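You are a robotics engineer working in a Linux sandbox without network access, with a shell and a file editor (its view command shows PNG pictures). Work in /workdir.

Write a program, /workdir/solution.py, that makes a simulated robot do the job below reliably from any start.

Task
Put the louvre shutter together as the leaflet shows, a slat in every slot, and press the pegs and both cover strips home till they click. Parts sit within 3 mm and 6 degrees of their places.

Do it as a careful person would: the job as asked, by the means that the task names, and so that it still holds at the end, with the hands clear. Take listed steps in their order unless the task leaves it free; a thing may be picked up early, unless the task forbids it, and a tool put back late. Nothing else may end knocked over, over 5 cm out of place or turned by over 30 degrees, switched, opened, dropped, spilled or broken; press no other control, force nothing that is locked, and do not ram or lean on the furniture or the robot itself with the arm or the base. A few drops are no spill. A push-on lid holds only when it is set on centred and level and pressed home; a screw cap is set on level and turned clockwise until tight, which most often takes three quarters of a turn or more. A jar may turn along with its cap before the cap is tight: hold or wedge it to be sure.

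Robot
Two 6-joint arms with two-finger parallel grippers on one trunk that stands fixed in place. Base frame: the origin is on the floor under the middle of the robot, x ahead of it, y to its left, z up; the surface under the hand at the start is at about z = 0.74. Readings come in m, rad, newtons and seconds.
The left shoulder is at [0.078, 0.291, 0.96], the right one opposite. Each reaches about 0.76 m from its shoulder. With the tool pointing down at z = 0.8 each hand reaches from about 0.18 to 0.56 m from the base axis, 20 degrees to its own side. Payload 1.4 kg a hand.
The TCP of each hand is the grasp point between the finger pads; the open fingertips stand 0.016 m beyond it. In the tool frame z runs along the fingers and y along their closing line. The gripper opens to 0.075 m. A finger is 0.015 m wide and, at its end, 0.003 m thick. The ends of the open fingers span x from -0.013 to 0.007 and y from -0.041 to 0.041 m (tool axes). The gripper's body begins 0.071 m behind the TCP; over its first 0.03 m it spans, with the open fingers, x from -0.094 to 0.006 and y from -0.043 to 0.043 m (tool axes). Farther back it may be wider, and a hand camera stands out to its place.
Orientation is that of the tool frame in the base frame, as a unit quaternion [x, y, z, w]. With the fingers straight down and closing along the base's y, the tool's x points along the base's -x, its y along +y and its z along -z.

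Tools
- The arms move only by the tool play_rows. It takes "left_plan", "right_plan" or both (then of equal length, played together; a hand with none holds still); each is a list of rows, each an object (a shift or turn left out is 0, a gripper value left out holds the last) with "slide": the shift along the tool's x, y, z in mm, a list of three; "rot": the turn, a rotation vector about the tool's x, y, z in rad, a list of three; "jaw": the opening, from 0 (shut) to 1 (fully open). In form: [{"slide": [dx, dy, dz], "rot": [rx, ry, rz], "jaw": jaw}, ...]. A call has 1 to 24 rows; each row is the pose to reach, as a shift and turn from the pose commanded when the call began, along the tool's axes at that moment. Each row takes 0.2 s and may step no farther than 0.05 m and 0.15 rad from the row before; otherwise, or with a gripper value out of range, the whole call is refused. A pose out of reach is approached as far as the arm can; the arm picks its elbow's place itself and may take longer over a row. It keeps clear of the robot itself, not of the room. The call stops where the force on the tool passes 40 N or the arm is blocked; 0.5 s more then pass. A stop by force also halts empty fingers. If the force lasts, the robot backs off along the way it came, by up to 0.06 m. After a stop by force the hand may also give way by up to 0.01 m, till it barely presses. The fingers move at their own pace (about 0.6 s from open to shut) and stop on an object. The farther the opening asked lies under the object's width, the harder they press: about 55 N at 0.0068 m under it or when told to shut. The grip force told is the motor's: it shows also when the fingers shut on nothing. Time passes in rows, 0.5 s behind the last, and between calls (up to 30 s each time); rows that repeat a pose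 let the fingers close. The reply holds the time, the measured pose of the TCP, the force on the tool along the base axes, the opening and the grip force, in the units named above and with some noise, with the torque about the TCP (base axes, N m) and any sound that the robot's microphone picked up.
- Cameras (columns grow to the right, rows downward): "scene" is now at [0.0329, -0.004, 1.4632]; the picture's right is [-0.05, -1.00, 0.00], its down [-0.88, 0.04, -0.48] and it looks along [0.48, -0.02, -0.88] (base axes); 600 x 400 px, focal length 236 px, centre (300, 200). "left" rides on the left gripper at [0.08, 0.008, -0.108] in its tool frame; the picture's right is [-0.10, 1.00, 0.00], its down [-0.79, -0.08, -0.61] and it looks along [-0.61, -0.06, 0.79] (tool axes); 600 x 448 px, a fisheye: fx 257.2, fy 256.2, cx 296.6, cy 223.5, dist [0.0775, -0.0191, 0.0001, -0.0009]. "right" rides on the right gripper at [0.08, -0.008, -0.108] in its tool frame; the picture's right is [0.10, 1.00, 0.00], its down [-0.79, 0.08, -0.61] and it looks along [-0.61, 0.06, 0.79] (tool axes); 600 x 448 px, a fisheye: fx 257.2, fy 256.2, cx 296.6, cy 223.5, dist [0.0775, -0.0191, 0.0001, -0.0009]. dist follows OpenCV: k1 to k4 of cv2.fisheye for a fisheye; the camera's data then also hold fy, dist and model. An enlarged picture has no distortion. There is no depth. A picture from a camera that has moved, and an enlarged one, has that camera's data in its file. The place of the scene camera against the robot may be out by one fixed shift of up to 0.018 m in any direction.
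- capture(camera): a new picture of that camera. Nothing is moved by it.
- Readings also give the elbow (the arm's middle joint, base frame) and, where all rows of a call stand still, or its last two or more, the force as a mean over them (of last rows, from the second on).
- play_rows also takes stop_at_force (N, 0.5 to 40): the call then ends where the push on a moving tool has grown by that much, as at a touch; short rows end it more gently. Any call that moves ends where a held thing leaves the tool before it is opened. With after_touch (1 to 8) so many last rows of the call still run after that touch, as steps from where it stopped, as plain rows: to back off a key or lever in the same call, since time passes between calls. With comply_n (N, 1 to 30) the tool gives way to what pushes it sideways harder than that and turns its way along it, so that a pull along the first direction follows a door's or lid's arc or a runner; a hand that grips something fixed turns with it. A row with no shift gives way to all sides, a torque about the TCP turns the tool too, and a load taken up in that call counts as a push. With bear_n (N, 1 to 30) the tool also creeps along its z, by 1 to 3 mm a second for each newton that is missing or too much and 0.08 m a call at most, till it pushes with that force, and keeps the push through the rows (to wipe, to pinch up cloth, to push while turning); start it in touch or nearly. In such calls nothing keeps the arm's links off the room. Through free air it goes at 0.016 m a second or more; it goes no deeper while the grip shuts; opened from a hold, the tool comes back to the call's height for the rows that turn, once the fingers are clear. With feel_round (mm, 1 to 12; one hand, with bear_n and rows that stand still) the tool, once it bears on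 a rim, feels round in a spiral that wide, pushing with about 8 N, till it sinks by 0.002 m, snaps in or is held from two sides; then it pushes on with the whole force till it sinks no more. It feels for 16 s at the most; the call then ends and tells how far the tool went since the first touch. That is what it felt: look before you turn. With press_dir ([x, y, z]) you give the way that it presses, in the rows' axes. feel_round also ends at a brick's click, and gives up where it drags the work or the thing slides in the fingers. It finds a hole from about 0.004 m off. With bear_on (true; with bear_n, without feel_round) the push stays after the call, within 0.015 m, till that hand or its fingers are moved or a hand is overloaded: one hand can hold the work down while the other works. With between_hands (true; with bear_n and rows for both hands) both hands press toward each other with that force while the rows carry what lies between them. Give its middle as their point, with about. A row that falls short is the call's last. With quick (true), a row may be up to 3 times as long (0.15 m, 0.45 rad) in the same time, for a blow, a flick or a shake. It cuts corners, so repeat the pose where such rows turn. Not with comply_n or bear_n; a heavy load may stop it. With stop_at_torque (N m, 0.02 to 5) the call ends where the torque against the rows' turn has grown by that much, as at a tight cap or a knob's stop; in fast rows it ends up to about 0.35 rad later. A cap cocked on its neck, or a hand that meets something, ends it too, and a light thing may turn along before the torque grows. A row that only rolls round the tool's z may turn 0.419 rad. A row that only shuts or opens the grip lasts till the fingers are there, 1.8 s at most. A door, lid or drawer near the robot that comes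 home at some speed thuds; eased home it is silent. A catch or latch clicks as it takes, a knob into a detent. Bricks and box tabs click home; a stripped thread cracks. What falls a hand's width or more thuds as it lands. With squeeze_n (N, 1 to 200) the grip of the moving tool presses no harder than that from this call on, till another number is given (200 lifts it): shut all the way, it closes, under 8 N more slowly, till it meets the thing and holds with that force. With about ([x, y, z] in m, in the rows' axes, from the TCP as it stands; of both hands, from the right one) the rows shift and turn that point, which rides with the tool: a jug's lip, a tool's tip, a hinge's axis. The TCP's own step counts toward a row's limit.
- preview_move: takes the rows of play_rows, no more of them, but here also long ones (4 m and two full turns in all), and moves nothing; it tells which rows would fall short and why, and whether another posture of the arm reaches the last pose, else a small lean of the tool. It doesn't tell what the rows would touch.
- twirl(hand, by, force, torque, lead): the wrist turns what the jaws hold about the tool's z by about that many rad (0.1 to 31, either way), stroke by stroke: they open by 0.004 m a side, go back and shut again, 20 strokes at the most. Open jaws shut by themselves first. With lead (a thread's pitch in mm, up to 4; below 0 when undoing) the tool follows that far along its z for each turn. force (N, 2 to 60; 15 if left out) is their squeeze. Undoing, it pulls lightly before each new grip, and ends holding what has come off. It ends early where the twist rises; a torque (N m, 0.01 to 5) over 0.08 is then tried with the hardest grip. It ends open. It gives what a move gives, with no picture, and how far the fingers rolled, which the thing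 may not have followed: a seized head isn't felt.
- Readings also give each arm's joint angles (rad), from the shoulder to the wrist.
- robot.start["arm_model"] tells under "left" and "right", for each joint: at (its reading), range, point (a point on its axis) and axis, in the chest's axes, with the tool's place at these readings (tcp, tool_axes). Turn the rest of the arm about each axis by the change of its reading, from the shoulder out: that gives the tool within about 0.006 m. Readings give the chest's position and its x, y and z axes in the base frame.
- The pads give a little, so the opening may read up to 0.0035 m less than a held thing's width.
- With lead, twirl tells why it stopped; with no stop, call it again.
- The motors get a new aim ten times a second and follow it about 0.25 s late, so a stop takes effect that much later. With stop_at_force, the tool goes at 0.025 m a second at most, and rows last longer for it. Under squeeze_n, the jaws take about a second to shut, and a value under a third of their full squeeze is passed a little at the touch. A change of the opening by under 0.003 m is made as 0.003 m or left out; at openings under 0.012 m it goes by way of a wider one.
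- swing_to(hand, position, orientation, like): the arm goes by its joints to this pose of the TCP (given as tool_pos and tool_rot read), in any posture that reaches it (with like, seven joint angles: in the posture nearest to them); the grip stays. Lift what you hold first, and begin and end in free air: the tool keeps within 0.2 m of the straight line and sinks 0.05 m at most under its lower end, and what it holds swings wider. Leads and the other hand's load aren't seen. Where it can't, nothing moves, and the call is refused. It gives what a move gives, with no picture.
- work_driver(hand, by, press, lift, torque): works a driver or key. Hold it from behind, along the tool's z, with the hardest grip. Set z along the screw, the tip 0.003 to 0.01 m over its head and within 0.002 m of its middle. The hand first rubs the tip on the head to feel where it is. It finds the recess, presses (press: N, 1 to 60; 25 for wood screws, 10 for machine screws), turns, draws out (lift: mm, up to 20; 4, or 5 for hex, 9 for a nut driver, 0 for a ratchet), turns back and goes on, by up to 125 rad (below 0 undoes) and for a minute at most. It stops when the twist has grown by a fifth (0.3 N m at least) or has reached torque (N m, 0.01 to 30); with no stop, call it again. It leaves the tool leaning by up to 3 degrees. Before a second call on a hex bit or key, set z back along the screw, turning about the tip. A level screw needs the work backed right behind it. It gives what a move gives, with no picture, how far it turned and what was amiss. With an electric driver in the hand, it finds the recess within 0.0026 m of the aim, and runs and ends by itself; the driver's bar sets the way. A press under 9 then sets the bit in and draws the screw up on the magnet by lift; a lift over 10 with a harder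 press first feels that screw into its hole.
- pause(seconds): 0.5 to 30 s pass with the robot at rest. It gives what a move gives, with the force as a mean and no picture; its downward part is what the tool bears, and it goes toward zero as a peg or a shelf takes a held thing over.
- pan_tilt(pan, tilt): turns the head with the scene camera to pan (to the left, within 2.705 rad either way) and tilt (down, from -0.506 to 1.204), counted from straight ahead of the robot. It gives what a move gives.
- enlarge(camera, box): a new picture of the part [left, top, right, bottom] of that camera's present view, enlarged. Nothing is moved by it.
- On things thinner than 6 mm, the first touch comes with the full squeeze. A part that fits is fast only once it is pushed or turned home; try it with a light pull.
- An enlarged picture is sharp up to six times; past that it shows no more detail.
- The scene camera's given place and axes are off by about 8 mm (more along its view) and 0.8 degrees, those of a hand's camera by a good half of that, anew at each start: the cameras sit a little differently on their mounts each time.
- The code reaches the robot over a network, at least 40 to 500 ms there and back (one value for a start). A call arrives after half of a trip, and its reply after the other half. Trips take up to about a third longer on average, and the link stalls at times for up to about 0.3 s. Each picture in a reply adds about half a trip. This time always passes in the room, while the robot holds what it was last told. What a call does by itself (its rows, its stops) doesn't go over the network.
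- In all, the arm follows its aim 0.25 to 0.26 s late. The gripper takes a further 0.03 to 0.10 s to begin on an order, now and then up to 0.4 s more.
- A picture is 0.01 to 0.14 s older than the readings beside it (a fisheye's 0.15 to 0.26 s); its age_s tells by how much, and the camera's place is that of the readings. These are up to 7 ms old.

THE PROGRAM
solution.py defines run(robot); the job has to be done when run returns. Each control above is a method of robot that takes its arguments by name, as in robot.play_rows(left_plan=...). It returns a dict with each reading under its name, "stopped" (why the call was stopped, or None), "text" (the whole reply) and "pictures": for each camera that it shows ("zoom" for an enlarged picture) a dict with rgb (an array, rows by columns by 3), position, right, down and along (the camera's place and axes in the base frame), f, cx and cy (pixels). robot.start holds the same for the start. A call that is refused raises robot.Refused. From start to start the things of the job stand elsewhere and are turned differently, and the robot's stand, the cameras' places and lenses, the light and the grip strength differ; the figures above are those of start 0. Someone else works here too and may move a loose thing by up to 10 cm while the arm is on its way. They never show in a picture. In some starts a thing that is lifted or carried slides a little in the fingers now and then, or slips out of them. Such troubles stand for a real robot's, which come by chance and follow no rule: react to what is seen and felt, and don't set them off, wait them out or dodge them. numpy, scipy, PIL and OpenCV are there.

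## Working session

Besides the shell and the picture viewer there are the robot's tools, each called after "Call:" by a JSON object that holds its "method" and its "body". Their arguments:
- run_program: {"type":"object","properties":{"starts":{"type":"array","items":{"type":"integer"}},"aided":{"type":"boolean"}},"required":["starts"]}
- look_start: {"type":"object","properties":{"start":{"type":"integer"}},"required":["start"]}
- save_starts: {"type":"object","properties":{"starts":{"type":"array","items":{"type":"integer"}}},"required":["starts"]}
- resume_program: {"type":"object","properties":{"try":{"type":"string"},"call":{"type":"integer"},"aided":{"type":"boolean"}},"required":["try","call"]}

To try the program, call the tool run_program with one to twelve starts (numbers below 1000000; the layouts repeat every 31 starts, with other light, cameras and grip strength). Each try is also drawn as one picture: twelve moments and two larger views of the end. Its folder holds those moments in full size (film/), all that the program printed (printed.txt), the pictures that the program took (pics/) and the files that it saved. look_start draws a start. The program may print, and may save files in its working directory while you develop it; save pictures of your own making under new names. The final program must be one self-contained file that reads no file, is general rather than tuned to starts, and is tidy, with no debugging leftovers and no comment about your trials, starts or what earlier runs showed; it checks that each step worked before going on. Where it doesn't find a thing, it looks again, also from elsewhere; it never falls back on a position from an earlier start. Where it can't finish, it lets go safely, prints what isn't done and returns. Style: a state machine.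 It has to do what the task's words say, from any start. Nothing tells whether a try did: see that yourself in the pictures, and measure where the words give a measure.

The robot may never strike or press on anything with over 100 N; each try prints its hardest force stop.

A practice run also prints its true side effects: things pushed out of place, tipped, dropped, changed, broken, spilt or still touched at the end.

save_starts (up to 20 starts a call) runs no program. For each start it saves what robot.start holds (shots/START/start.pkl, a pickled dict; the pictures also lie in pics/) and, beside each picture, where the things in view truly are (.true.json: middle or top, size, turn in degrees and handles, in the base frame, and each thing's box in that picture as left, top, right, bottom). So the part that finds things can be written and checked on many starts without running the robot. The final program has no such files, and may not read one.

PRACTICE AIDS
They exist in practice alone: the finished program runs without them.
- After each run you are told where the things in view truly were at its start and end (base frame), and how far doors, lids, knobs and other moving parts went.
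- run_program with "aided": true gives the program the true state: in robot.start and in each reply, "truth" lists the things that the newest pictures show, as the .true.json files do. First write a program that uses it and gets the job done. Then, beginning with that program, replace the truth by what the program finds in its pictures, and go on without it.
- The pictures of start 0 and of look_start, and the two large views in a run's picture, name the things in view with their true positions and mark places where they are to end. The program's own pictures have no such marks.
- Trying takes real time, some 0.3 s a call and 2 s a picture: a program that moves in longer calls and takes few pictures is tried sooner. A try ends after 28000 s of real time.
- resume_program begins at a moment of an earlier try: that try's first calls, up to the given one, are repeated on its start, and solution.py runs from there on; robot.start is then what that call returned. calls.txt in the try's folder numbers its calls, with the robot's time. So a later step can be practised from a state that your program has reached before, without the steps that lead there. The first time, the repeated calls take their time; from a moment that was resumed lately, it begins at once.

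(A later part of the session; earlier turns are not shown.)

```bash
cd /workdir; cat src/e_hand.py src/f_cell.py
```

```text
# ---------------------------------------------------------------- the hands

def tool_down(yaw, position, pitch=0.0):
    """Fingers down, the camera toward the robot at yaw 0; a pitch above 0 lifts the camera."""
    return flat(*position, yaw) @ DOWN @ turn(y=pitch)


class Hand:
    """An arm with its gripper and camera; it takes true poses and works against its joints' friction."""
    FINGERS, PALM, LINKS = {s: finger_shape(s) for s in (-1, 1)}, palm_shape(), link_shapes()
    FRICTION = np.array([5.3, 4.7, 2.0, 3.0, 4.8, 3.5]) * MM
    FLEX = np.array([0.216, 0.054, 0.012, 0.025, 0.127, 0.07])
    BACKLASH = np.array([2.1, 0, 0, 0, 0, 0]) * MM
    MOST_YIELD, ARMS_APART = 0.18, 38 * MM

    def __init__(self, cell, name):
        self.cell, self.name, self.side = cell, name, SIDE[name]
        start = cell.robot.start
        self.aim = self.motors = self.motors_of(start)
        self.arm = ArmModel(cell.belief, self.side, self.aim)
        self.mount = inv(forward(self.side, self.aim)) @ camera_pose(start['pictures'][name])
        self.camera = Body(cell.belief, self.mount, np.array([5, 5, 5, 8, 8, 8]) * MM, self.arm)
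        self.view = View(start['pictures'][name], self.camera)
        self.lag, self.drag, self.backlash = np.zeros((3, 6))
        self.calibrated = self.adrift = False
        self.held = self.way_out = None
        self.rest = inverse(self.side, tool_down(0, (0.19, 0.3 * self.side, 1.0), -0.15))
        self.rest[0] = 0.0 if name == 'left' else -1.0
        self.read(start)

    def motors_of(self, reply):
        """The joint readings, refined by the finer reading of the tool's place."""
        q = np.delete(reply[self.name + '_joint angles'], 2)
        links = chain(self.side, q)
        J = joint_twists(self.side, links, links[-1][:3, 3])[:3]
        return q + J.T @ np.linalg.solve(J @ J.T + 0.01 * np.eye(3), reply[self.name + '_tool_pos'] - links[-1][:3, 3])

    def sense(self, motors):
        """The links stay behind their motors by backlash, and by flex under the motors' torque."""
        self.backlash = np.clip(self.backlash + 0.8 * (motors - self.motors), -self.BACKLASH, self.BACKLASH)
        self.motors = motors
        self.arm.read(motors - self.FLEX * (self.aim - motors) - self.backlash)

    def read(self, reply):
        self.sense(self.motors_of(reply))
        self.width, self.force = reply[self.name + '_grip_width'], np.array(reply[self.name + '_force'])

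    def tool(self):
        return self.arm.world()

    def solids(self):
        """Shapes and poses of everything on this arm that can hide something."""
        T = self.tool()
        return ([(shape, T @ shift(y=s * self.width / 2)) for s, shape in self.FINGERS.items()]
                + [(self.PALM, T)] + [(shape, self.arm.links[i]) for i, shape in self.LINKS.items()])

    def spheres(self, T, q, opening):
        """Centres (N, spheres, 3) and radii of spheres round the hand and the arm, for N poses."""
        local = SPHERES[:, :3] + np.multiply.outer(np.broadcast_to(opening, len(T)), np.outer(SPHERES[:, 4], EY) / 2)
        hand = local @ T[:, :3, :3].transpose(0, 2, 1) + T[:, None, :3, 3]
        q = q + self.arm.bias(self.arm.load)
        out = np.stack([np.cos(q[:, 0]), -self.side * np.sin(q[:, 0]), 0 * q[:, 0]], -1)
        upper, fore = (out * np.sin(a)[:, None] + EZ * np.cos(a)[:, None]
                       for a in (q[:, 1], q[:, 1] + q[:, 2] - FOREARM_BEND))
        elbow = arm_base(self.side) + 0.02 * out + UPPER_ARM * upper
        arm = np.stack([elbow - 0.09 * upper] + [elbow + FOREARM * fore * k / 3 for k in range(4)], 1)
        return np.concatenate([hand, apply(self.arm.seat(), arm)], 1), np.r_[SPHERES[:, 3], [0.062] * 5]

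    def bulk(self, T=None):
        """Centres and radii of spheres that the other arm has to keep out of, now or at another pose."""
        T = self.tool() if T is None else T
        centres, radii = self.spheres(T[None], self.arm.rough_joints(T[None]), self.width)
        load = apply(T @ self.held.T, self.held.shape.hull()) if self.held else np.zeros((0, 3))
        return np.vstack([centres[0], load]), np.r_[radii + self.ARMS_APART, [15 * MM] * len(load)]

    def would_see(self, T, points):
        """The share of some points that the camera has in view, above the gripper, at tool poses (..., 4, 4)."""
        cameras = T @ self.mount
        pixels = self.view.lens((points - cameras[..., None, :3, 3]) @ cameras[..., :3, :3])
        return (self.view.shows(pixels, 30) & (pixels[..., 1] < 0.68 * self.view.size[1])).mean(-1)

    def play(self, aims, jaw=None, step=35 * MM, hold=1, **options):
        """Runs the motors' aim through joint angles; tells whether it got through unstopped."""
        path = []
        for a, b in zip([self.aim] + list(aims), aims):
            for count in itertools.count(1):
                part = [a + (b - a) * i / count for i in range(count + 1)]
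                poses = [forward(self.side, q) for q in part]
                moves = np.array([twist(A, B) for A, B in zip(poses, poses[1:])])
                if norm(moves[:, :3]).max() <= step and norm(moves[:, 3:]).max() <= min(0.14, 8 * step):
                    break
            path += part[1:]
        jaw_row = 2 * len(path) // 3
        path += path[-1:] * hold
        for first in range(0, len(path), 24):
            part, origin = path[first:first + 24], forward(self.side, self.aim)
            moves = [twist(origin, forward(self.side, q)) for q in part]
            rows = [{'slide': (d[:3] / MM).tolist(), 'rot': d[3:].tolist()} for d in moves]
            if jaw is not None and first <= jaw_row < first + 24:
                rows[jaw_row - first]['jaw'] = float(np.clip(jaw / OPENING, 0, 1))
            reply = self.cell.call('play_rows', **{self.name + '_plan': rows}, **options)
            ended = bool(reply['stopped']) or 'out of reach' in reply['text']
            self.aim = self.aim_shown(reply) if ended else part[-1]
            self.adrift |= ended
            for hand in self.cell.hands:
                hand.read(reply)
            if ended:
                return False
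        return True

    def aim_shown(self, reply):
        """Where the motors aim after a call that ended early, by their readings and the force they bear."""
        motors, force = self.motors_of(reply), np.array(reply[self.name + '_force'])
        return motors + self.lag + (self.give(-force) if norm(force) > 4 else self.give(self.weight() * EZ))

    def weight(self):
        return self.held.weight if self.held else 0.0

    def give(self, force):
        """How far the soft joints yield to a force on the tool."""
        return force @ joint_twists(self.side, self.arm.links, self.tool()[:3, 3])[:3] / STIFFNESS * (1 + self.FLEX)

    def drive(self, goals, force=0 * EZ, **how):
        """Goes through joint readings, aiming ahead for friction and load, and beyond for a push."""
        if self.adrift and norm(self.force) < 4:
            self.aim = self.arm.q + self.lag + self.give(self.weight() * EZ) + self.FRICTION * self.drag
            self.adrift = False
        give, aims = self.give(force + self.weight() * EZ), []
        give *= self.MOST_YIELD / max(np.abs(give).max(), self.MOST_YIELD)
        for goal, last in zip(goals, [self.arm.q] + goals):
            self.drag = np.clip(self.drag + (goal - last) / 0.001, -1, 1)
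            aims.append(goal + self.lag + give + self.FRICTION * self.drag)
        return self.play(aims, **how)

    def go(self, goals, learn=0.85, **how):
        """Goes through joint readings in the open, and learns how far the joints stay behind there."""
        if not self.drive(goals, **how):
            raise Setback(f'the {self.name} hand was stopped on its way')
        behind = (goals[-1] - self.arm.q) * (np.abs(self.drag) > 0.9)
        self.lag = np.clip(self.lag + learn * behind, -0.05, 0.05)
        self.adrift |= learn > 0 and np.abs(behind).max() > 0.06

    def straight(self, poses, pace):
        """Joint readings along straight lines through some poses."""
        goals = []
        for A, B in zip([self.tool()] + list(poses), poses):
            d = twist(A, B)
            count = int(np.ceil(max(norm(d[:3]) / pace, norm(d[3:]) / 0.1, 1)))
            goals += [self.arm.joints_for(between(A, B, (i + 1) / count)) for i in range(count)]
        return goals

    def line(self, *poses, pace=10 * MM, learn=0.5, **how):
        self.go(self.straight(poses, pace), learn, step=pace + 6 * MM, **how)

    def push(self, T, force):
        """Aims so far beyond a pose that the soft joints push with that force when held there."""
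        return self.drive([self.arm.joints_for(T)], force, step=8 * MM)

    def relax(self):
        """Takes the push off."""
        self.drag = np.zeros(6)
        self.drive([self.arm.q], step=15 * MM)

    def grip(self, opening, squeeze=200):
        return self.play([self.aim], jaw=opening, hold=2, squeeze_n=squeeze)


# ---------------------------------------------------------------- the robot and what it sees

class Part(Body):
    """A part of the kit or a stand; `seat` is its place in the shutter once it has been put there."""

    def __init__(self, belief, name, shape, grasps=None):
        super().__init__(belief, np.eye(4), np.zeros(6), None, shape, name)
        self.grasps, self.found, self.seat, self.origin = grasps, False, None, None
        self.weight = 8 * shape.half.prod() * 5000

    def known(self):
        return self.found and (not isinstance(self.parent, Part) or self.parent.known())

    def place(self, parent, T, sigma):
        """Sets its pose in the room, and lets it ride on a parent from now on."""
        self.put(parent, T if parent is None else inv(parent.world()) @ T, sigma)


class Seat:
    """A place in the shutter: a pose on a host stile, the way in, and how far the part goes along it."""

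    def __init__(self, name, host, local, way, depth, mouths=()):
        self.name, self.host, self.local, self.way, self.depth = name, host, local, np.array(way), depth * MM
        self.mouths, self.part, self.turn, self.done, self.snaps = np.array(mouths), None, np.eye(4), False, 0

    def direction(self):
        return self.host.world()[:3, :3] @ self.way

    def outside(self, distance):
        """The shift, in the seat's own axes, of a part that still has that far to go."""
        return shift(*-distance * self.way @ self.local[:3, :3])


class Kit:
    """The parts, the stands that they come in, and the seats in the order of the leaflet."""

    def __init__(self, belief):
        def parts(count, name, shape, grasps, *details):
            grasps = grasps(shape, *details)
            return [Part(belief, name, shape, grasps) for _ in range(count)]

        places = (0, -30, 30, -60, 60, -90, 90, -120, 120)
        self.stiles = [parts(1, 'stile', stile_shape(side), bar_grasps, places, False)[0] for side in (1, -1)]
        self.rails = parts(2, 'rail', rail_shape(), bar_grasps, (0, -20, 20, -40, 40), True)
        self.pegs = parts(4, 'peg', peg_shape(), peg_grasps)
        self.slats = parts(9, 'slat', slat_shape(), slat_grasps)
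        self.strips = parts(2, 'strip', strip_shape(), strip_grasps)
        self.holder = Part(belief, 'peg holder', stand_shape((68, 20, 11), solid=True))
        self.rack = Part(belief, 'slat rack', stand_shape((52, 160, 12)))
        self.trestle = Part(belief, 'strip rack', stand_shape((56, 46, 8)))
        self.stock(self.holder, self.pegs, (32, 0, 0), 14.5, (0.4, 0.4, 0.3, 15, 15, 0))
        self.stock(self.rack, self.slats, (0, 33, 0), 16, (1.5, 0.5, 0.2, 20, 2, 8))
        self.stock(self.trestle, self.strips, (0, 57, 0), 13, (1.5, 1.5, 1, 2, 2, 10))
        self.bars = self.stiles + self.rails
        self.parts = self.bars + self.pegs + self.slats + self.strips + [self.holder, self.rack, self.trestle]
        first, second = self.stiles
        across, slant = turn(z=np.pi / 2), turn(y=SLOT_SLANT)
        self.seats = [Seat('stile', first, np.eye(4), -EZ, 0)]
        ends = (RAIL_X, -RAIL_X)
        self.seats += [Seat('rail', first, shift(x, -STILE_Y) @ across, EY, 26, [(x, 0, 0)]) for x in ends]
        self.seats += [Seat('stile', first, shift(y=-2 * STILE_Y), EY, 26, [(x, -2 * STILE_Y, 0) for x in ends])]
        self.seats += [Seat('peg', stile, shift(x, side * (PEG_Y - STILE_Y), 8 * MM), -EZ, 28.5)
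                       for x in ends for stile, side in ((first, 1), (second, -1))]
        self.seats += [Seat('slat', first, shift(x, -STILE_Y, 16 * MM) @ slant @ shift(z=-19.33 * MM) @ across,
                            -slant[:3, 2], 38) for x in SLOT_X]
        self.seats += [Seat('strip', stile, shift(0, side * (PIN_Y - STILE_Y), 21 * MM), -EZ, 10)
                       for stile, side in ((first, 1), (second, -1))]
        self.frame_seats, self.slat_seats = self.seats[:4], self.seats[8:17]

    @staticmethod
    def stock(stand, parts, pitch, height, sigma):
        """Sets parts in a row on their stand; the measures are in mm and mrad."""
        for k, part in enumerate(parts):
            place = np.array(pitch) * (k - (len(parts) - 1) / 2) + height * EZ
            part.put(stand, shift(*place * MM), np.array(sigma) * MM)
            part.found = True

    def carried_by(self, parent):
        return [part for part in self.parts if part.parent is parent]

    def planned(self, seat):
        """A seat's pose on the first stile, in a true frame."""
        return seat.local if seat.host is self.stiles[0] else self.seats[3].local @ seat.local

    def seat_pose(self, seat, square=True):
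        """Where a part belongs, given the frame as it truly lies; the second stile may follow askew rails."""
        first, second = self.stiles
        T = seat.host.world() @ seat.local
        if seat is self.frame_seats[3] and not square:
            tips = [apply(inv(T) @ rail.world(), [(s * 86 * MM, 0, 0) for s in (-1, 1)]) for rail in self.rails]
            return T @ shift(np.mean([ends[ends[:, 1].argmin(), 0] for ends in tips]))
        if seat in self.slat_seats:
            other = second.world() @ shift(y=2 * STILE_Y) @ seat.local
            skew = (inv(first.world()) @ second.world())[0, 3] / (2 * STILE_Y)
            return pose(rot((0, 0, skew)) @ T[:3, :3], (T + other)[:3, 3] / 2)
        return T

    def to_go(self, seat, part):
        """How far the hindmost end of a part still has to go into a seat."""
        span = {'stile': RAIL_X, 'slat': 60 * MM, 'strip': PIN_X}.get(part.name, 0)
        ends = apply(part.world(), [(s * span, 0, 0) for s in (-1, 1)])
        return ((self.seat_pose(seat)[:3, 3] - ends) @ seat.direction()).max()

    def suiting(self, seat):
        if seat.name == 'stile':
            return [self.stiles[seat is not self.seats[0]]]
        return [part for part in self.parts if part.name == seat.name]

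    def layout(self, *without):
        return {part: part.world() for part in self.parts if part.known() and part not in without}


class Cell:
    """The link to the robot, with the belief about its arms, its cameras and the parts."""

    def __init__(self, robot):
        self.robot, self.belief, self.snaps = robot, Belief(), 0
        self.left, self.right = self.hands = [Hand(self, name) for name in SIDE]
        self.kit = Kit(self.belief)
        self.head = self.overview = None

    def other(self, hand):
        return self.left if hand is self.right else self.right

    def call(self, control, **arguments):
        reply = getattr(self.robot, control)(**arguments)
        self.snaps += len(re.findall('snap|click', str(reply.get('heard'))))
        return reply

    def picture(self, camera, box=None):
        if box is None:
            return self.robot.capture(camera=camera)['pictures'][camera]
        return self.robot.enlarge(camera=camera, box=[int(v) for v in box])['pictures']['zoom']

    def hand_view(self, hand, points=None):
        """The whole picture of a hand's camera, or one enlarged round some points."""
        box = None
        if points is not None:
            pixels = hand.view.project(points)
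            span = np.clip(np.ptp(pixels, axis=0).max(), 120, 320)
            low = np.clip((pixels.min(0) + pixels.max(0) - span) / 2, 0, hand.view.size - span)
            box = np.r_[low, low + span]
        picture = self.picture(hand.name, box)
        q = inverse(hand.side, camera_pose(picture) @ inv(hand.mount))
        if np.abs(q - hand.motors).max() < 0.02:
            hand.sense(q)
        return View(picture, hand.camera)

    def scene_view(self, points=None):
        """The whole scene picture, or one enlarged round some points."""
        if points is None:
            picture = self.picture('scene')
            if self.head is None:
                mount = Body(self.belief, flat(*picture['position'], 0), np.array([0, 0, 12, 14, 14, 0]) * MM)
                self.head = Body(self.belief, inv(mount.T) @ camera_pose(picture), np.zeros(6), mount)
            self.overview = View(picture, self.head)
            return self.overview
        pixels, size = self.overview.project(points), self.overview.size
        span = size * np.clip((np.ptp(pixels, axis=0) / size).max(), 1 / 6, 1)
        low = np.clip((pixels.min(0) + pixels.max(0) - span) / 2, 0, size - span)
        return View(self.picture('scene', np.r_[low, low + span]), self.head)

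    def fit(self, view, body):
        pale = ('stile', 'rail', 'strip')
        others = [(part.shape, T, -0.3 * MM, body.name in pale and part.name in pale + ('slat',))
                  for part, T in self.kit.layout(body).items()]
        for hand in self.hands:
            own = view.camera is hand.camera
            others += [(shape, T, 0.7 * MM if own else 6 * MM, False) for shape, T in hand.solids()]
        return Fit(view, body, others).solve()

    def see(self, view, body, least=0.55):
        """Looks for a body near where it is believed to be; tells whether it is there, or None if it is hidden."""
        fit = self.fit(view, body)
        SEEN.append(f'{body.name}:{fit.score:.2f}/{fit.count}/{norm(fit.offset[:3]) * 1e3:.1f}')  #dbg
        if fit.score >= least:
            fit.accept()
        return fit.score >= least or (None if fit.count < 30 else False)

    def find_fingers(self, hand):
        """Finds how the hand's camera sits, from the outline of the open fingers."""
        jaws = Body(self.belief, np.eye(4), np.zeros(6), hand.arm, open_jaws_shape())
        fit = Fit(self.hand_view(hand, apply(hand.tool(), 1.15 * jaws.shape.edges[:, 0])), jaws, []).solve()
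        if fit.score > 0.4:
            fit.accept()
        return fit.score > 0.4
```

```bash
cd /workdir; cat src/g_survey.py src/h_plan.py
```

```text
# ---------------------------------------------------------------- the survey with the scene camera

BAR_Z = TABLE + 16 * MM
ROUGH = on_plane(4 * MM, 0.03)


class Survey:
    """Confirms the parts that are known and searches the bench for the others."""

    def __init__(self, cell):
        self.cell, self.kit = cell, cell.kit
        overview = cell.scene_view()
        self.tiles = [cell.scene_view([(x, y, BAR_Z) for x in (0.2, 0.86) for y in span])
                      for span in ((-0.1, 0.52), (-0.64, -0.02))]
        self.views = self.tiles + [overview]
        self.confirm()
        self.find_stiles()
        self.find_rails()
        self.find_holder()
        self.find_row(self.kit.rack, (0, 1, 0))
        self.find_row(self.kit.trestle, LIGHT_ON_DARK)
        self.bench = Bench(self.views, [apply(T, block(part.shape.half)) for part, T in self.kit.layout().items()])

    def view_of(self, part):
        points = apply(part.world(), block(part.shape.half))
        return max(self.tiles, key=lambda view: view.shows(view.project(points)).mean())

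    def close_view(self, part):
        return self.cell.scene_view(apply(part.world(), block(part.shape.half + 15 * MM)))

    def see(self, part, least=0.5):
        """Looks for a part, or for a stand by the parts in it."""
        if part.shape.pieces:
            return self.cell.see(self.view_of(part), part, least)
        parts = self.kit.carried_by(part)
        if parts and np.mean([self.cell.fit(self.view_of(p), p).score for p in parts[::3] + parts[-1:]]) < least - 0.05:
            return False
        for p in parts:
            self.cell.see(self.view_of(p), p, least - 0.1)
        return True

    def confirm(self):
        for part in self.kit.carried_by(None):
            if part.found:
                part.doubt(on_plane(2 * MM, 0.01))
                part.found = self.see(part)

    def rectangles(self, z, colour, half, count, **more):
        """Poses of likely tops of things at height z that are not part of a bar that is known."""
        known = [(T, part.shape.half) for part, T in self.kit.layout().items() if part in self.kit.bars]
        found = find_bars(top_view(self.views, z), colour, 2 * half[0], 2 * half[1], count, **more)
        return [flat(x, y, z, yaw) for _, x, y, yaw in found
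                if all(box_distance(np.array([x, y, BAR_Z]), *box) > 0 for box in known)]

    def best_of(self, part, poses, least):
        """Puts a part at the pose that fits the picture best."""
        fits = []
        for T in poses:
            part.place(None, T, ROUGH)
            fits.append((self.cell.fit(self.view_of(part), part).score, T))
            if fits[-1][0] > 0.85:
                break
        score, T = max(fits, key=lambda fit: fit[0], default=(0, part.world()))
        part.place(None, T, ROUGH)
        part.found = score > least and self.see(part, least)
        return part.found

    def end_notch(self, view, T, side):
        """How much more the top is marked at the last slot's notch than at the other end."""
        patch = np.array([(x, -side * y, 16) for x in np.linspace(-3, 3, 5) for y in (12, 14, 16)]) * MM
        marks = []
        for x in (SLOT_X[-1], -SLOT_X[-1]):
            notch, face = (sample(view.rgb[..., 1], view.project(apply(T, patch + (x, side * y, 0)))[None])
                           for y in (0, 20 * MM))
            marks.append(np.abs(notch / np.median(face) - 1).mean())
        return marks[0] - marks[1]

    def find_stiles(self):
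        """The two stiles are mirror images; they differ in the end at which the last slot comes out."""
        missing = [stile for stile in self.kit.stiles if not stile.found]
        for T in self.rectangles(BAR_Z + 16 * MM, LIGHT_ON_DARK, missing[0].shape.half, 5) if missing else ():
            probe, side = missing[0], 1 if missing[0] is self.kit.stiles[0] else -1
            fits = []
            for flip in (np.eye(4), HALF_TURN):
                probe.place(None, T @ shift(z=-16 * MM) @ flip, ROUGH)
                fits.append((self.cell.fit(self.view_of(probe), probe).score, probe.world()))
            if self.best_of(probe, [max(fits, key=lambda fit: fit[0])[1]], 0.55):
                view = self.close_view(probe)
                self.cell.see(view, probe)
                if self.end_notch(view, probe.world(), side) < 0:
                    probe.found = False
                    if len(missing) == 1 or not self.best_of(missing[1], [probe.world() @ HALF_TURN], 0.55):
                        continue
                missing = [stile for stile in missing if not stile.found]
            if not missing:
                break

    def find_rails(self):
        missing = [rail for rail in self.kit.rails if not rail.found]
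        poses = self.rectangles(BAR_Z + 16 * MM, LIGHT_ON_DARK, (0.06, 0.018), 14) if missing else []
        for rail in missing:
            if self.best_of(rail, [T @ shift(z=-16 * MM) for T in poses], 0.6):
                poses = [T for T in poses if norm((T - rail.world())[:2, 3]) > 30 * MM]

    def find_holder(self):
        """The holder is told from other blocks by the pegs that stand in it."""
        holder, pegs = self.kit.holder, self.kit.carried_by(self.kit.holder)
        if holder.found:
            return
        poses = self.rectangles(TABLE + 22 * MM, holder.shape.colour, holder.shape.half, 12)
        for T, flip in itertools.product(poses, (np.eye(4), HALF_TURN)[:1 + (0 < len(pegs) < 4)]):
            holder.place(None, T @ shift(z=-11 * MM) @ flip, ROUGH)
            holder.found = True
            if self.cell.fit(self.view_of(holder), holder).score > 0.45:
                view = self.close_view(holder)
                if self.cell.see(view, holder) and self.standing(view, pegs):
                    return
            holder.found = False

    def standing(self, view, pegs):
        return not pegs or np.mean([self.cell.fit(view, peg).score for peg in pegs]) > 0.4

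    def find_row(self, stand, colour):
        """Finds a rack by the parts that lie side by side in it."""
        parts = self.kit.carried_by(stand)
        if stand.found or not parts:
            return
        offsets, half = np.array([part.T[1, 3] for part in parts]), parts[0].shape.half
        top = parts[0].T[2, 3] + half[2]
        for side in (1, -1):
            for T in self.rectangles(TABLE + stand.shape.half[2] + top, colour, half, 3, row=side * offsets):
                stand.place(None, T @ shift(z=-top) @ turn(z=np.pi * (side < 0)), on_plane(2.5 * MM, 0.015))
                stand.found = True
                stand.found = self.see(stand)
                if stand.found:
                    return


# ---------------------------------------------------------------- planning

TRUNK = [(shift(0.03, 0, 0.818), np.array([0.14, 0.38, 0.048]))] + [
    (shift(0.06, 0.3 * side, 0.9), np.array([0.065, 0.065, 0.05])) for side in (-1, 1)]
LOW_THINGS = TABLE + 50 * MM
FRAME_BOX = shift(y=-STILE_Y - 15 * MM), np.array([160, 118, 16]) * MM
SHUT, ALL_ROUND = 0.0, np.arange(16) * np.pi / 8


def lattice(xs, ys, yaws):
    return np.array([flat(x, y, BAR_Z, yaw) for x, y, yaw in itertools.product(xs, ys, yaws)])


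def spread(poses, points):
    """Points (P, 3) placed by many poses (N, 4, 4)."""
    return points @ poses[:, :3, :3].transpose(0, 2, 1) + poses[:, None, :3, 3]


def raised(q, rise, fold=0.0):
    """Joint angles with the upper arm swung back, the elbow folded, and the tool's lean kept."""
    higher = q + rise * np.array([0, -1, fold, 1 - fold, 0, 0])
    return np.clip(higher, np.minimum(q, JOINT_MIN + 0.08), np.maximum(q, JOINT_MAX - 0.08))


class Move:
    """A hand takes a part with one of its grasps and brings it to a pose, which may be that of a seat."""

    def __init__(self, cost, hand, part, grasp, turns, target, seat):
        self.cost, self.hand, self.part, self.target, self.seat = cost, hand, part, target, seat
        grasps = part.grasps
        self.taken, self.held, self.opening, self.roll = (a[grasp] for a in (grasps.taken, grasps.held,
                                                                             grasps.opening, grasps.roll))
        self.first_turn, self.last_turn = grasps.turns[list(turns)]


class Planner:
    """Rates poses by the room that the joints and the hand have there, and chooses moves by that.

    A layout maps parts to their poses.
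    """

    def __init__(self, cell, bench):
        self.cell, self.kit, self.bench = cell, cell.kit, bench
        self.buffers = lattice(np.arange(bench.front + 0.02, 0.62, 0.025), np.arange(-0.5, 0.2, 0.025),
                               np.arange(24) * np.pi / 12)

    def gaps(self, points, layout, avoid=None):
        """How far points are from everything on and round the bench, and from some spheres."""
        at, z = cells(points), points[..., 2]
        gap = np.minimum(np.hypot(self.bench.to_low[at], np.maximum(z - LOW_THINGS, 0)), self.bench.to_tall[at])
        gap = np.minimum(gap, z - TABLE)
        for T, half in TRUNK + [(T, part.shape.half) for part, T in layout.items()]:
            gap = np.minimum(gap, box_distance(points, T, half))
        if avoid is not None:
            gap = np.minimum(gap, (norm(points[..., None, :] - avoid[0]) - avoid[1]).min(-1))
        return gap

    def clearance(self, hand, T, q, opening, layout, touched=(), avoid=None):
        """The least gap round an arm at N poses; its fingers may be at the touched parts."""
        centres, radii = hand.spheres(T, q, opening)
        gap = self.gaps(centres, {part: U for part, U in layout.items() if part not in touched}, avoid) - radii
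        body = radii > 2 * MM
        for part in set(touched) & set(layout):
            gap[:, body] = np.minimum(gap[:, body], box_distance(centres[:, body], layout[part], part.shape.half)
                                      - radii[body] + 4 * MM)
        return gap.min(-1)

    def route(self, hand, goal):
        """The lowest way through joint angles to a goal that keeps clear of everything."""
        start, layout, part = hand.arm.q, self.kit.layout(hand.held), hand.held
        avoid, best = self.cell.other(hand).bulk(), []
        for rise, fold in ((0, 0), (0.15, 0), (0.3, 0.3), (0.5, 0.6), (0.7, 1.2)):
            stops = [raised(start, rise, fold), raised(goal, rise, fold), goal][0 if rise else 2:]
            q = np.vstack([np.linspace(a, b, 12) for a, b in zip([start] + stops, stops)])
            T = np.array([hand.arm.pose_at(angles) for angles in q])
            gap = self.clearance(hand, T, q, hand.width, layout, avoid=avoid)
            if part:
                gap = np.minimum(gap, self.gaps(spread(T @ part.T, part.shape.hull()), layout, avoid).min(-1))
            ends = np.minimum(norm(T[:, :3, 3] - T[0, :3, 3]) / 5 + min(gap[0], 0),
                              norm(T[:, :3, 3] - T[-1, :3, 3]) / 5 + min(gap[-1], 0))
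            best.append(((gap - np.minimum(ends, 22 * MM)).min(), stops))
            if best[-1][0] >= 0:
                break
        print('route', np.round([b[0] for b in best], 3)) if best[-1][0] < 0 else None  #dbg
        return max(best, key=lambda route: route[0])[1]

    def rate(self, hand, T, away, least, layout=None, opening=SHUT, **more):
        """The cost of tool poses (..., 4, 4), each with a second pose that the tool also has to reach."""
        q = hand.arm.rough_joints(T)
        room = np.minimum(leeway(q), leeway(hand.arm.rough_joints(away)) + 0.03)
        cost = np.where(room > least, 0.15 / np.maximum(room, least), np.inf)
        fine = np.isfinite(cost)
        if layout is not None and fine.any():
            gap = self.clearance(hand, T[fine], q[fine], np.broadcast_to(opening, fine.shape)[fine], layout, **more)
            cost[fine] += np.where(gap > 0, 3 * MM / (np.abs(gap) + 2 * MM), np.inf)
        return cost

    def taking(self, hand, part, T, layout=None):
        """Costs (..., turns, grasps) of taking a part at poses (..., 4, 4)."""
        grasps = part.grasps
        tools = T[..., None, None, :, :] @ grasps.turns[:, None] @ grasps.taken
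        return grasps.cost + self.rate(hand, tools, shift(z=30 * MM) @ tools, 0.1, layout, grasps.opening,
                                       touched=[part])

    def placing(self, hand, part, T, seat=None, layout=None, held=None):
        """Costs (..., turns, grasps) of bringing a part to poses (..., 4, 4) on the bench or in a seat."""
        grasps, free = part.grasps, seat is None or not seat.depth
        held = grasps.held if held is None else held
        tools = T[..., None, None, :, :] @ grasps.turns[:, None] @ held
        away = shift(z=30 * MM) @ T if free else T @ seat.outside(seat.depth + 10 * MM)
        away = away[..., None, None, :, :] @ grasps.turns[:, None] @ held
        touched = [] if part in self.kit.bars else [p for p in layout or () if p.seat]
        cost = self.rate(hand, tools, away, 0.11 if free else 0.13, layout, 2 * part.shape.half[1] + 12 * MM,
                         touched=touched)
        if seat in self.kit.frame_seats[1:3]:
            ready = seat.local @ seat.outside(seat.depth) @ grasps.turns[:, None] @ held
            cost += 1.5 * (1 - hand.would_see(ready, seat.mouths))
        return cost

    def transfer(self, part, layout, target, seat=None):
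        """The best move of a part to a pose, if there is one."""
        rest, moves = {p: T for p, T in layout.items() if p is not part}, []
        if part in self.kit.bars and self.crowding(part, target, seat, rest):
            return None
        for hand in self.cell.hands:
            first = self.taking(hand, part, layout[part], layout)
            if np.isfinite(first).any():
                last = self.placing(hand, part, target, seat, rest)
                cost = first.min(0) + last.min(0)
                k = cost.argmin()
                moves.append(Move(cost[k], hand, part, k, (first[:, k].argmin(), last[:, k].argmin()), target, seat))
        for move in moves if seat in self.kit.frame_seats[1:] else ():
            if np.isfinite(move.cost):
                bulks = [move.hand.bulk(target @ seat.outside(out) @ move.last_turn @ move.held)
                         for out in (0, seat.depth)]
                move.cost += min(self.bracing(self.cell.other(move.hand), seat, rest, bulks)[0], 4) - 1
        return cheapest(moves)

    def fingering(self, hand, T, spots, costs, layout, avoid=None, watched=None, yaws=ALL_ROUND):
        """The cost and the pose of shut fingers on the best of some spots (N, 4, 4) of a part at pose T."""
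        leans = np.array([0, -0.25, -0.5, 0.2])
        local = spots[:, None, None] @ [[turn(z=yaw) @ tip_grasp(0, 0, pitch) for pitch in leans] for yaw in yaws]
        cost = self.rate(hand, T @ local, shift(z=30 * MM) @ T @ local, 0.13, layout,
                         touched=[part for part in layout if part.seat], avoid=avoid)
        cost += costs[:, None, None] + 3 * leans ** 2
        if watched is not None:
            cost += 0.6 * (1 - hand.would_see(local, watched))
        return cost.min(), local.reshape(-1, 4, 4)[cost.argmin()]

    def bracing(self, hand, seat, layout, bulks):
        """Where a hand can hold the first stile down while the other, with those bulks, fills a seat."""
        xs = np.array([-115, -85, -55, -25, 0, 25, 55, 85, 115]) * MM
        toward = np.sign(seat.local[0, 3])
        xs = xs[xs * toward > -60 * MM]
        avoid = np.vstack([bulk[0] for bulk in bulks]), np.concatenate([bulk[1] for bulk in bulks])
        return self.fingering(hand, layout[seat.host], np.array([shift(x, 5 * MM, 16 * MM) for x in xs]),
                              (6 if toward else 12) * np.abs(xs - 0.05 * toward), layout, avoid, seat.mouths)

    def crowding(self, part, target, seat, layout):
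        """The loose bars that lie where a bar is to go, or in its way there."""
        poses = [target, target @ seat.outside(seat.depth + 8 * MM)] if seat else [target]
        points = spread(np.array(poses), part.shape.rim())
        return [p for p in self.kit.bars if p in layout and not p.seat
                and box_distance(points, layout[p], p.shape.half).min() < 8 * MM]

    def floor_room(self, points, layout):
        """How far flat things, given as points (N, P, 3), are from all else and from the bench's edge."""
        gap = self.bench.room[cells(points)].min(-1)
        for part, T in layout.items():
            near = gap > 0
            gap[near] = np.minimum(gap[near], box_distance(points[near], T, part.shape.half).min(-1))
        return gap

    def set_aside(self, part, layout, site):
        """The best move of a bar to a free spot from which it can later be brought to its seat."""
        seat = next(seat for seat in self.kit.frame_seats if part in self.kit.suiting(seat) and not seat.part)
        rest = {p: T for p, T in layout.items() if p is not part}
        points = spread(self.buffers, part.shape.rim())
        room = np.minimum(self.floor_room(points, rest),
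                          box_distance(points, site @ FRAME_BOX[0], FRAME_BOX[1]).min(-1))
        spots, room = self.buffers[room > 14 * MM], room[room > 14 * MM]
        if seat is self.kit.frame_seats[-1] and all(rail.seat for rail in self.kit.rails):
            on_rails = [site @ shift(0, y * MM, 32 * MM) for y in (-55, -80, -105)]
            spots, room = np.concatenate([spots, on_rails]), np.r_[room, [14 * MM] * 3]
        there = onward = np.inf
        for hand in self.cell.hands:
            first = self.taking(hand, part, layout[part], layout).min(0)
            last = self.placing(hand, part, site @ seat.local, seat).min(0)
            there = np.minimum(there, self.spot_costs(hand, part, spots, part.grasps.held, first))
            onward = np.minimum(onward, self.spot_costs(hand, part, spots, part.grasps.taken, last + part.grasps.cost))
        cost, moves = there + np.minimum(onward, 12) + 0.015 / room, []
        for k in np.argsort(cost)[:8]:
            move = self.transfer(part, layout, spots[k]) if np.isfinite(cost[k]) else None
            if move:
                move.cost += min(onward[k], 12) + 0.015 / room[k]
                moves.append(move)
        return cheapest(moves)

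    def spot_costs(self, hand, part, spots, tools, costs):
        """For many spots, the cost of the best of the few cheapest grasps, by reach alone."""
        few = np.argsort(costs + np.abs(part.grasps.roll))[:60]
        poses = spots[:, None, None] @ part.grasps.turns[:, None] @ tools[few]
        return (self.rate(hand, poses, shift(z=30 * MM) @ poses, 0.13) + costs[few]).min((1, 2))

    def delivery(self, layout, site, seat):
        target = site @ self.kit.planned(seat)
        return cheapest([self.transfer(part, layout, target, seat) for part in self.kit.suiting(seat)
                         if part in layout and not part.seat])

    def next_move(self, layout, site, seat):
        """The move that fills a seat, or else one that clears the way for it or brings its bar nearer."""
        move = self.delivery(layout, site, seat)
        if seat not in self.kit.frame_seats or (move and move.cost < 6):
            return move
        loose = [part for part in self.kit.bars if part in layout and not part.seat]
        wanted = [part for part in loose if part in self.kit.suiting(seat)]
        crowd = self.crowding(self.kit.suiting(seat)[0], site @ seat.local, seat, layout)
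        inside = [part for part in loose if part not in wanted and box_distance(
            apply(layout[part], part.shape.rim()), site @ FRAME_BOX[0], FRAME_BOX[1]).min() < 10 * MM]
        groups = [wanted] if move else [[p for p in crowd if [p] != wanted], wanted, inside, loose]
        for group, progress in zip(groups, (not move, False, True, False)):
            options = []
            for option in filter(None, (self.set_aside(part, layout, site) for part in group)):
                after = self.delivery({**layout, option.part: option.target}, site, seat)
                if (after and (not move or option.cost + 1 < move.cost)) or progress:
                    options.append(option)
            if options:
                return cheapest(options)
        return move

    def rehearse(self, layout, site):
        """The cost of building the shutter at a site."""
        layout, cost, seats = dict(layout), 0.0, list(self.kit.seats)
        for _ in range(len(seats) + 6):
            move = seats and self.next_move(layout, site, seats[0])
            if not move:
                break
            layout[move.part], cost = move.target, cost + move.cost + 0.5
            if move.seat:
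                move.seat.part, move.part.seat = move.part, seats.pop(0)
        for seat in self.kit.seats:
            if seat.part:
                seat.part.seat = seat.part = None
        return cost + (100 + 5 * len(seats) if seats else 0)

    def site_costs(self, sites, layout):
        """By reach alone, the cost of the outermost seats of each kind at many sites."""
        total = np.zeros(len(sites))
        for number in (16, 8, 18, 17, 4, 5, 6, 7, 0, 1, 2, 3):
            seat, fine = self.kit.seats[number], np.isfinite(total)
            part, cost = self.kit.suiting(seat)[0], np.full(fine.sum(), np.inf)
            for hand in self.cell.hands:
                first = part.grasps.cost
                if part not in self.kit.bars:
                    first = np.min([self.taking(hand, p, layout[p]).min(0) for p in self.kit.suiting(seat)], 0)
                few = np.isfinite(first) & ((part.grasps.roll == 0) | (part not in self.kit.bars))
                if few.any():
                    last = self.placing(hand, part, sites[fine] @ self.kit.planned(seat), seat,
                                        held=part.grasps.held[few])
                    cost = np.minimum(cost, (last + first[few]).min((1, 2)))
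            total[fine] += cost
        return total

    def choose_site(self):
        """The pose of the first stile at which the whole shutter is easiest to build."""
        layout = self.kit.layout()
        sites = lattice(np.arange(self.bench.front + 0.09, 0.6, 0.015), np.arange(-0.3, 0.2, 0.015),
                        np.arange(36) * np.pi / 18) @ shift(y=STILE_Y)
        area = np.array([(x, y, 0) for x in np.linspace(-155, 155, 12) for y in np.linspace(-200, 18, 9)]) * MM
        room = self.floor_room(spread(sites, area), {p: T for p, T in layout.items() if p not in self.kit.bars})
        sites, room = sites[room > 10 * MM], room[room > 10 * MM]
        cost, tried = self.site_costs(sites, layout) + 0.03 / room, []
        while np.isfinite(cost).any() and (len(tried) < 5 or (len(tried) < 12 and min(tried)[0] > 100)):
            k = cost.argmin()
            tried.append((cost[k] + self.rehearse(layout, sites[k]), k))
            print('site', np.round((sites[k] @ shift(y=-STILE_Y))[:2, 3], 3), round(np.degrees(yaw_of(sites[k]))), round(room[k], 3), round(cost[k], 1), round(tried[-1][0], 1))  #dbg
            cost[norm((sites - sites[k]).reshape(-1, 16) * np.tile((0.1, 0.1, 0, 1), 4)) < 0.045] = np.inf
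        if not tried:
            raise Setback('there is no room for the shutter')
        return sites[min(tried)[1]]


def cheapest(moves):
    return min((move for move in moves if move and np.isfinite(move.cost)), key=lambda move: move.cost, default=None)
```

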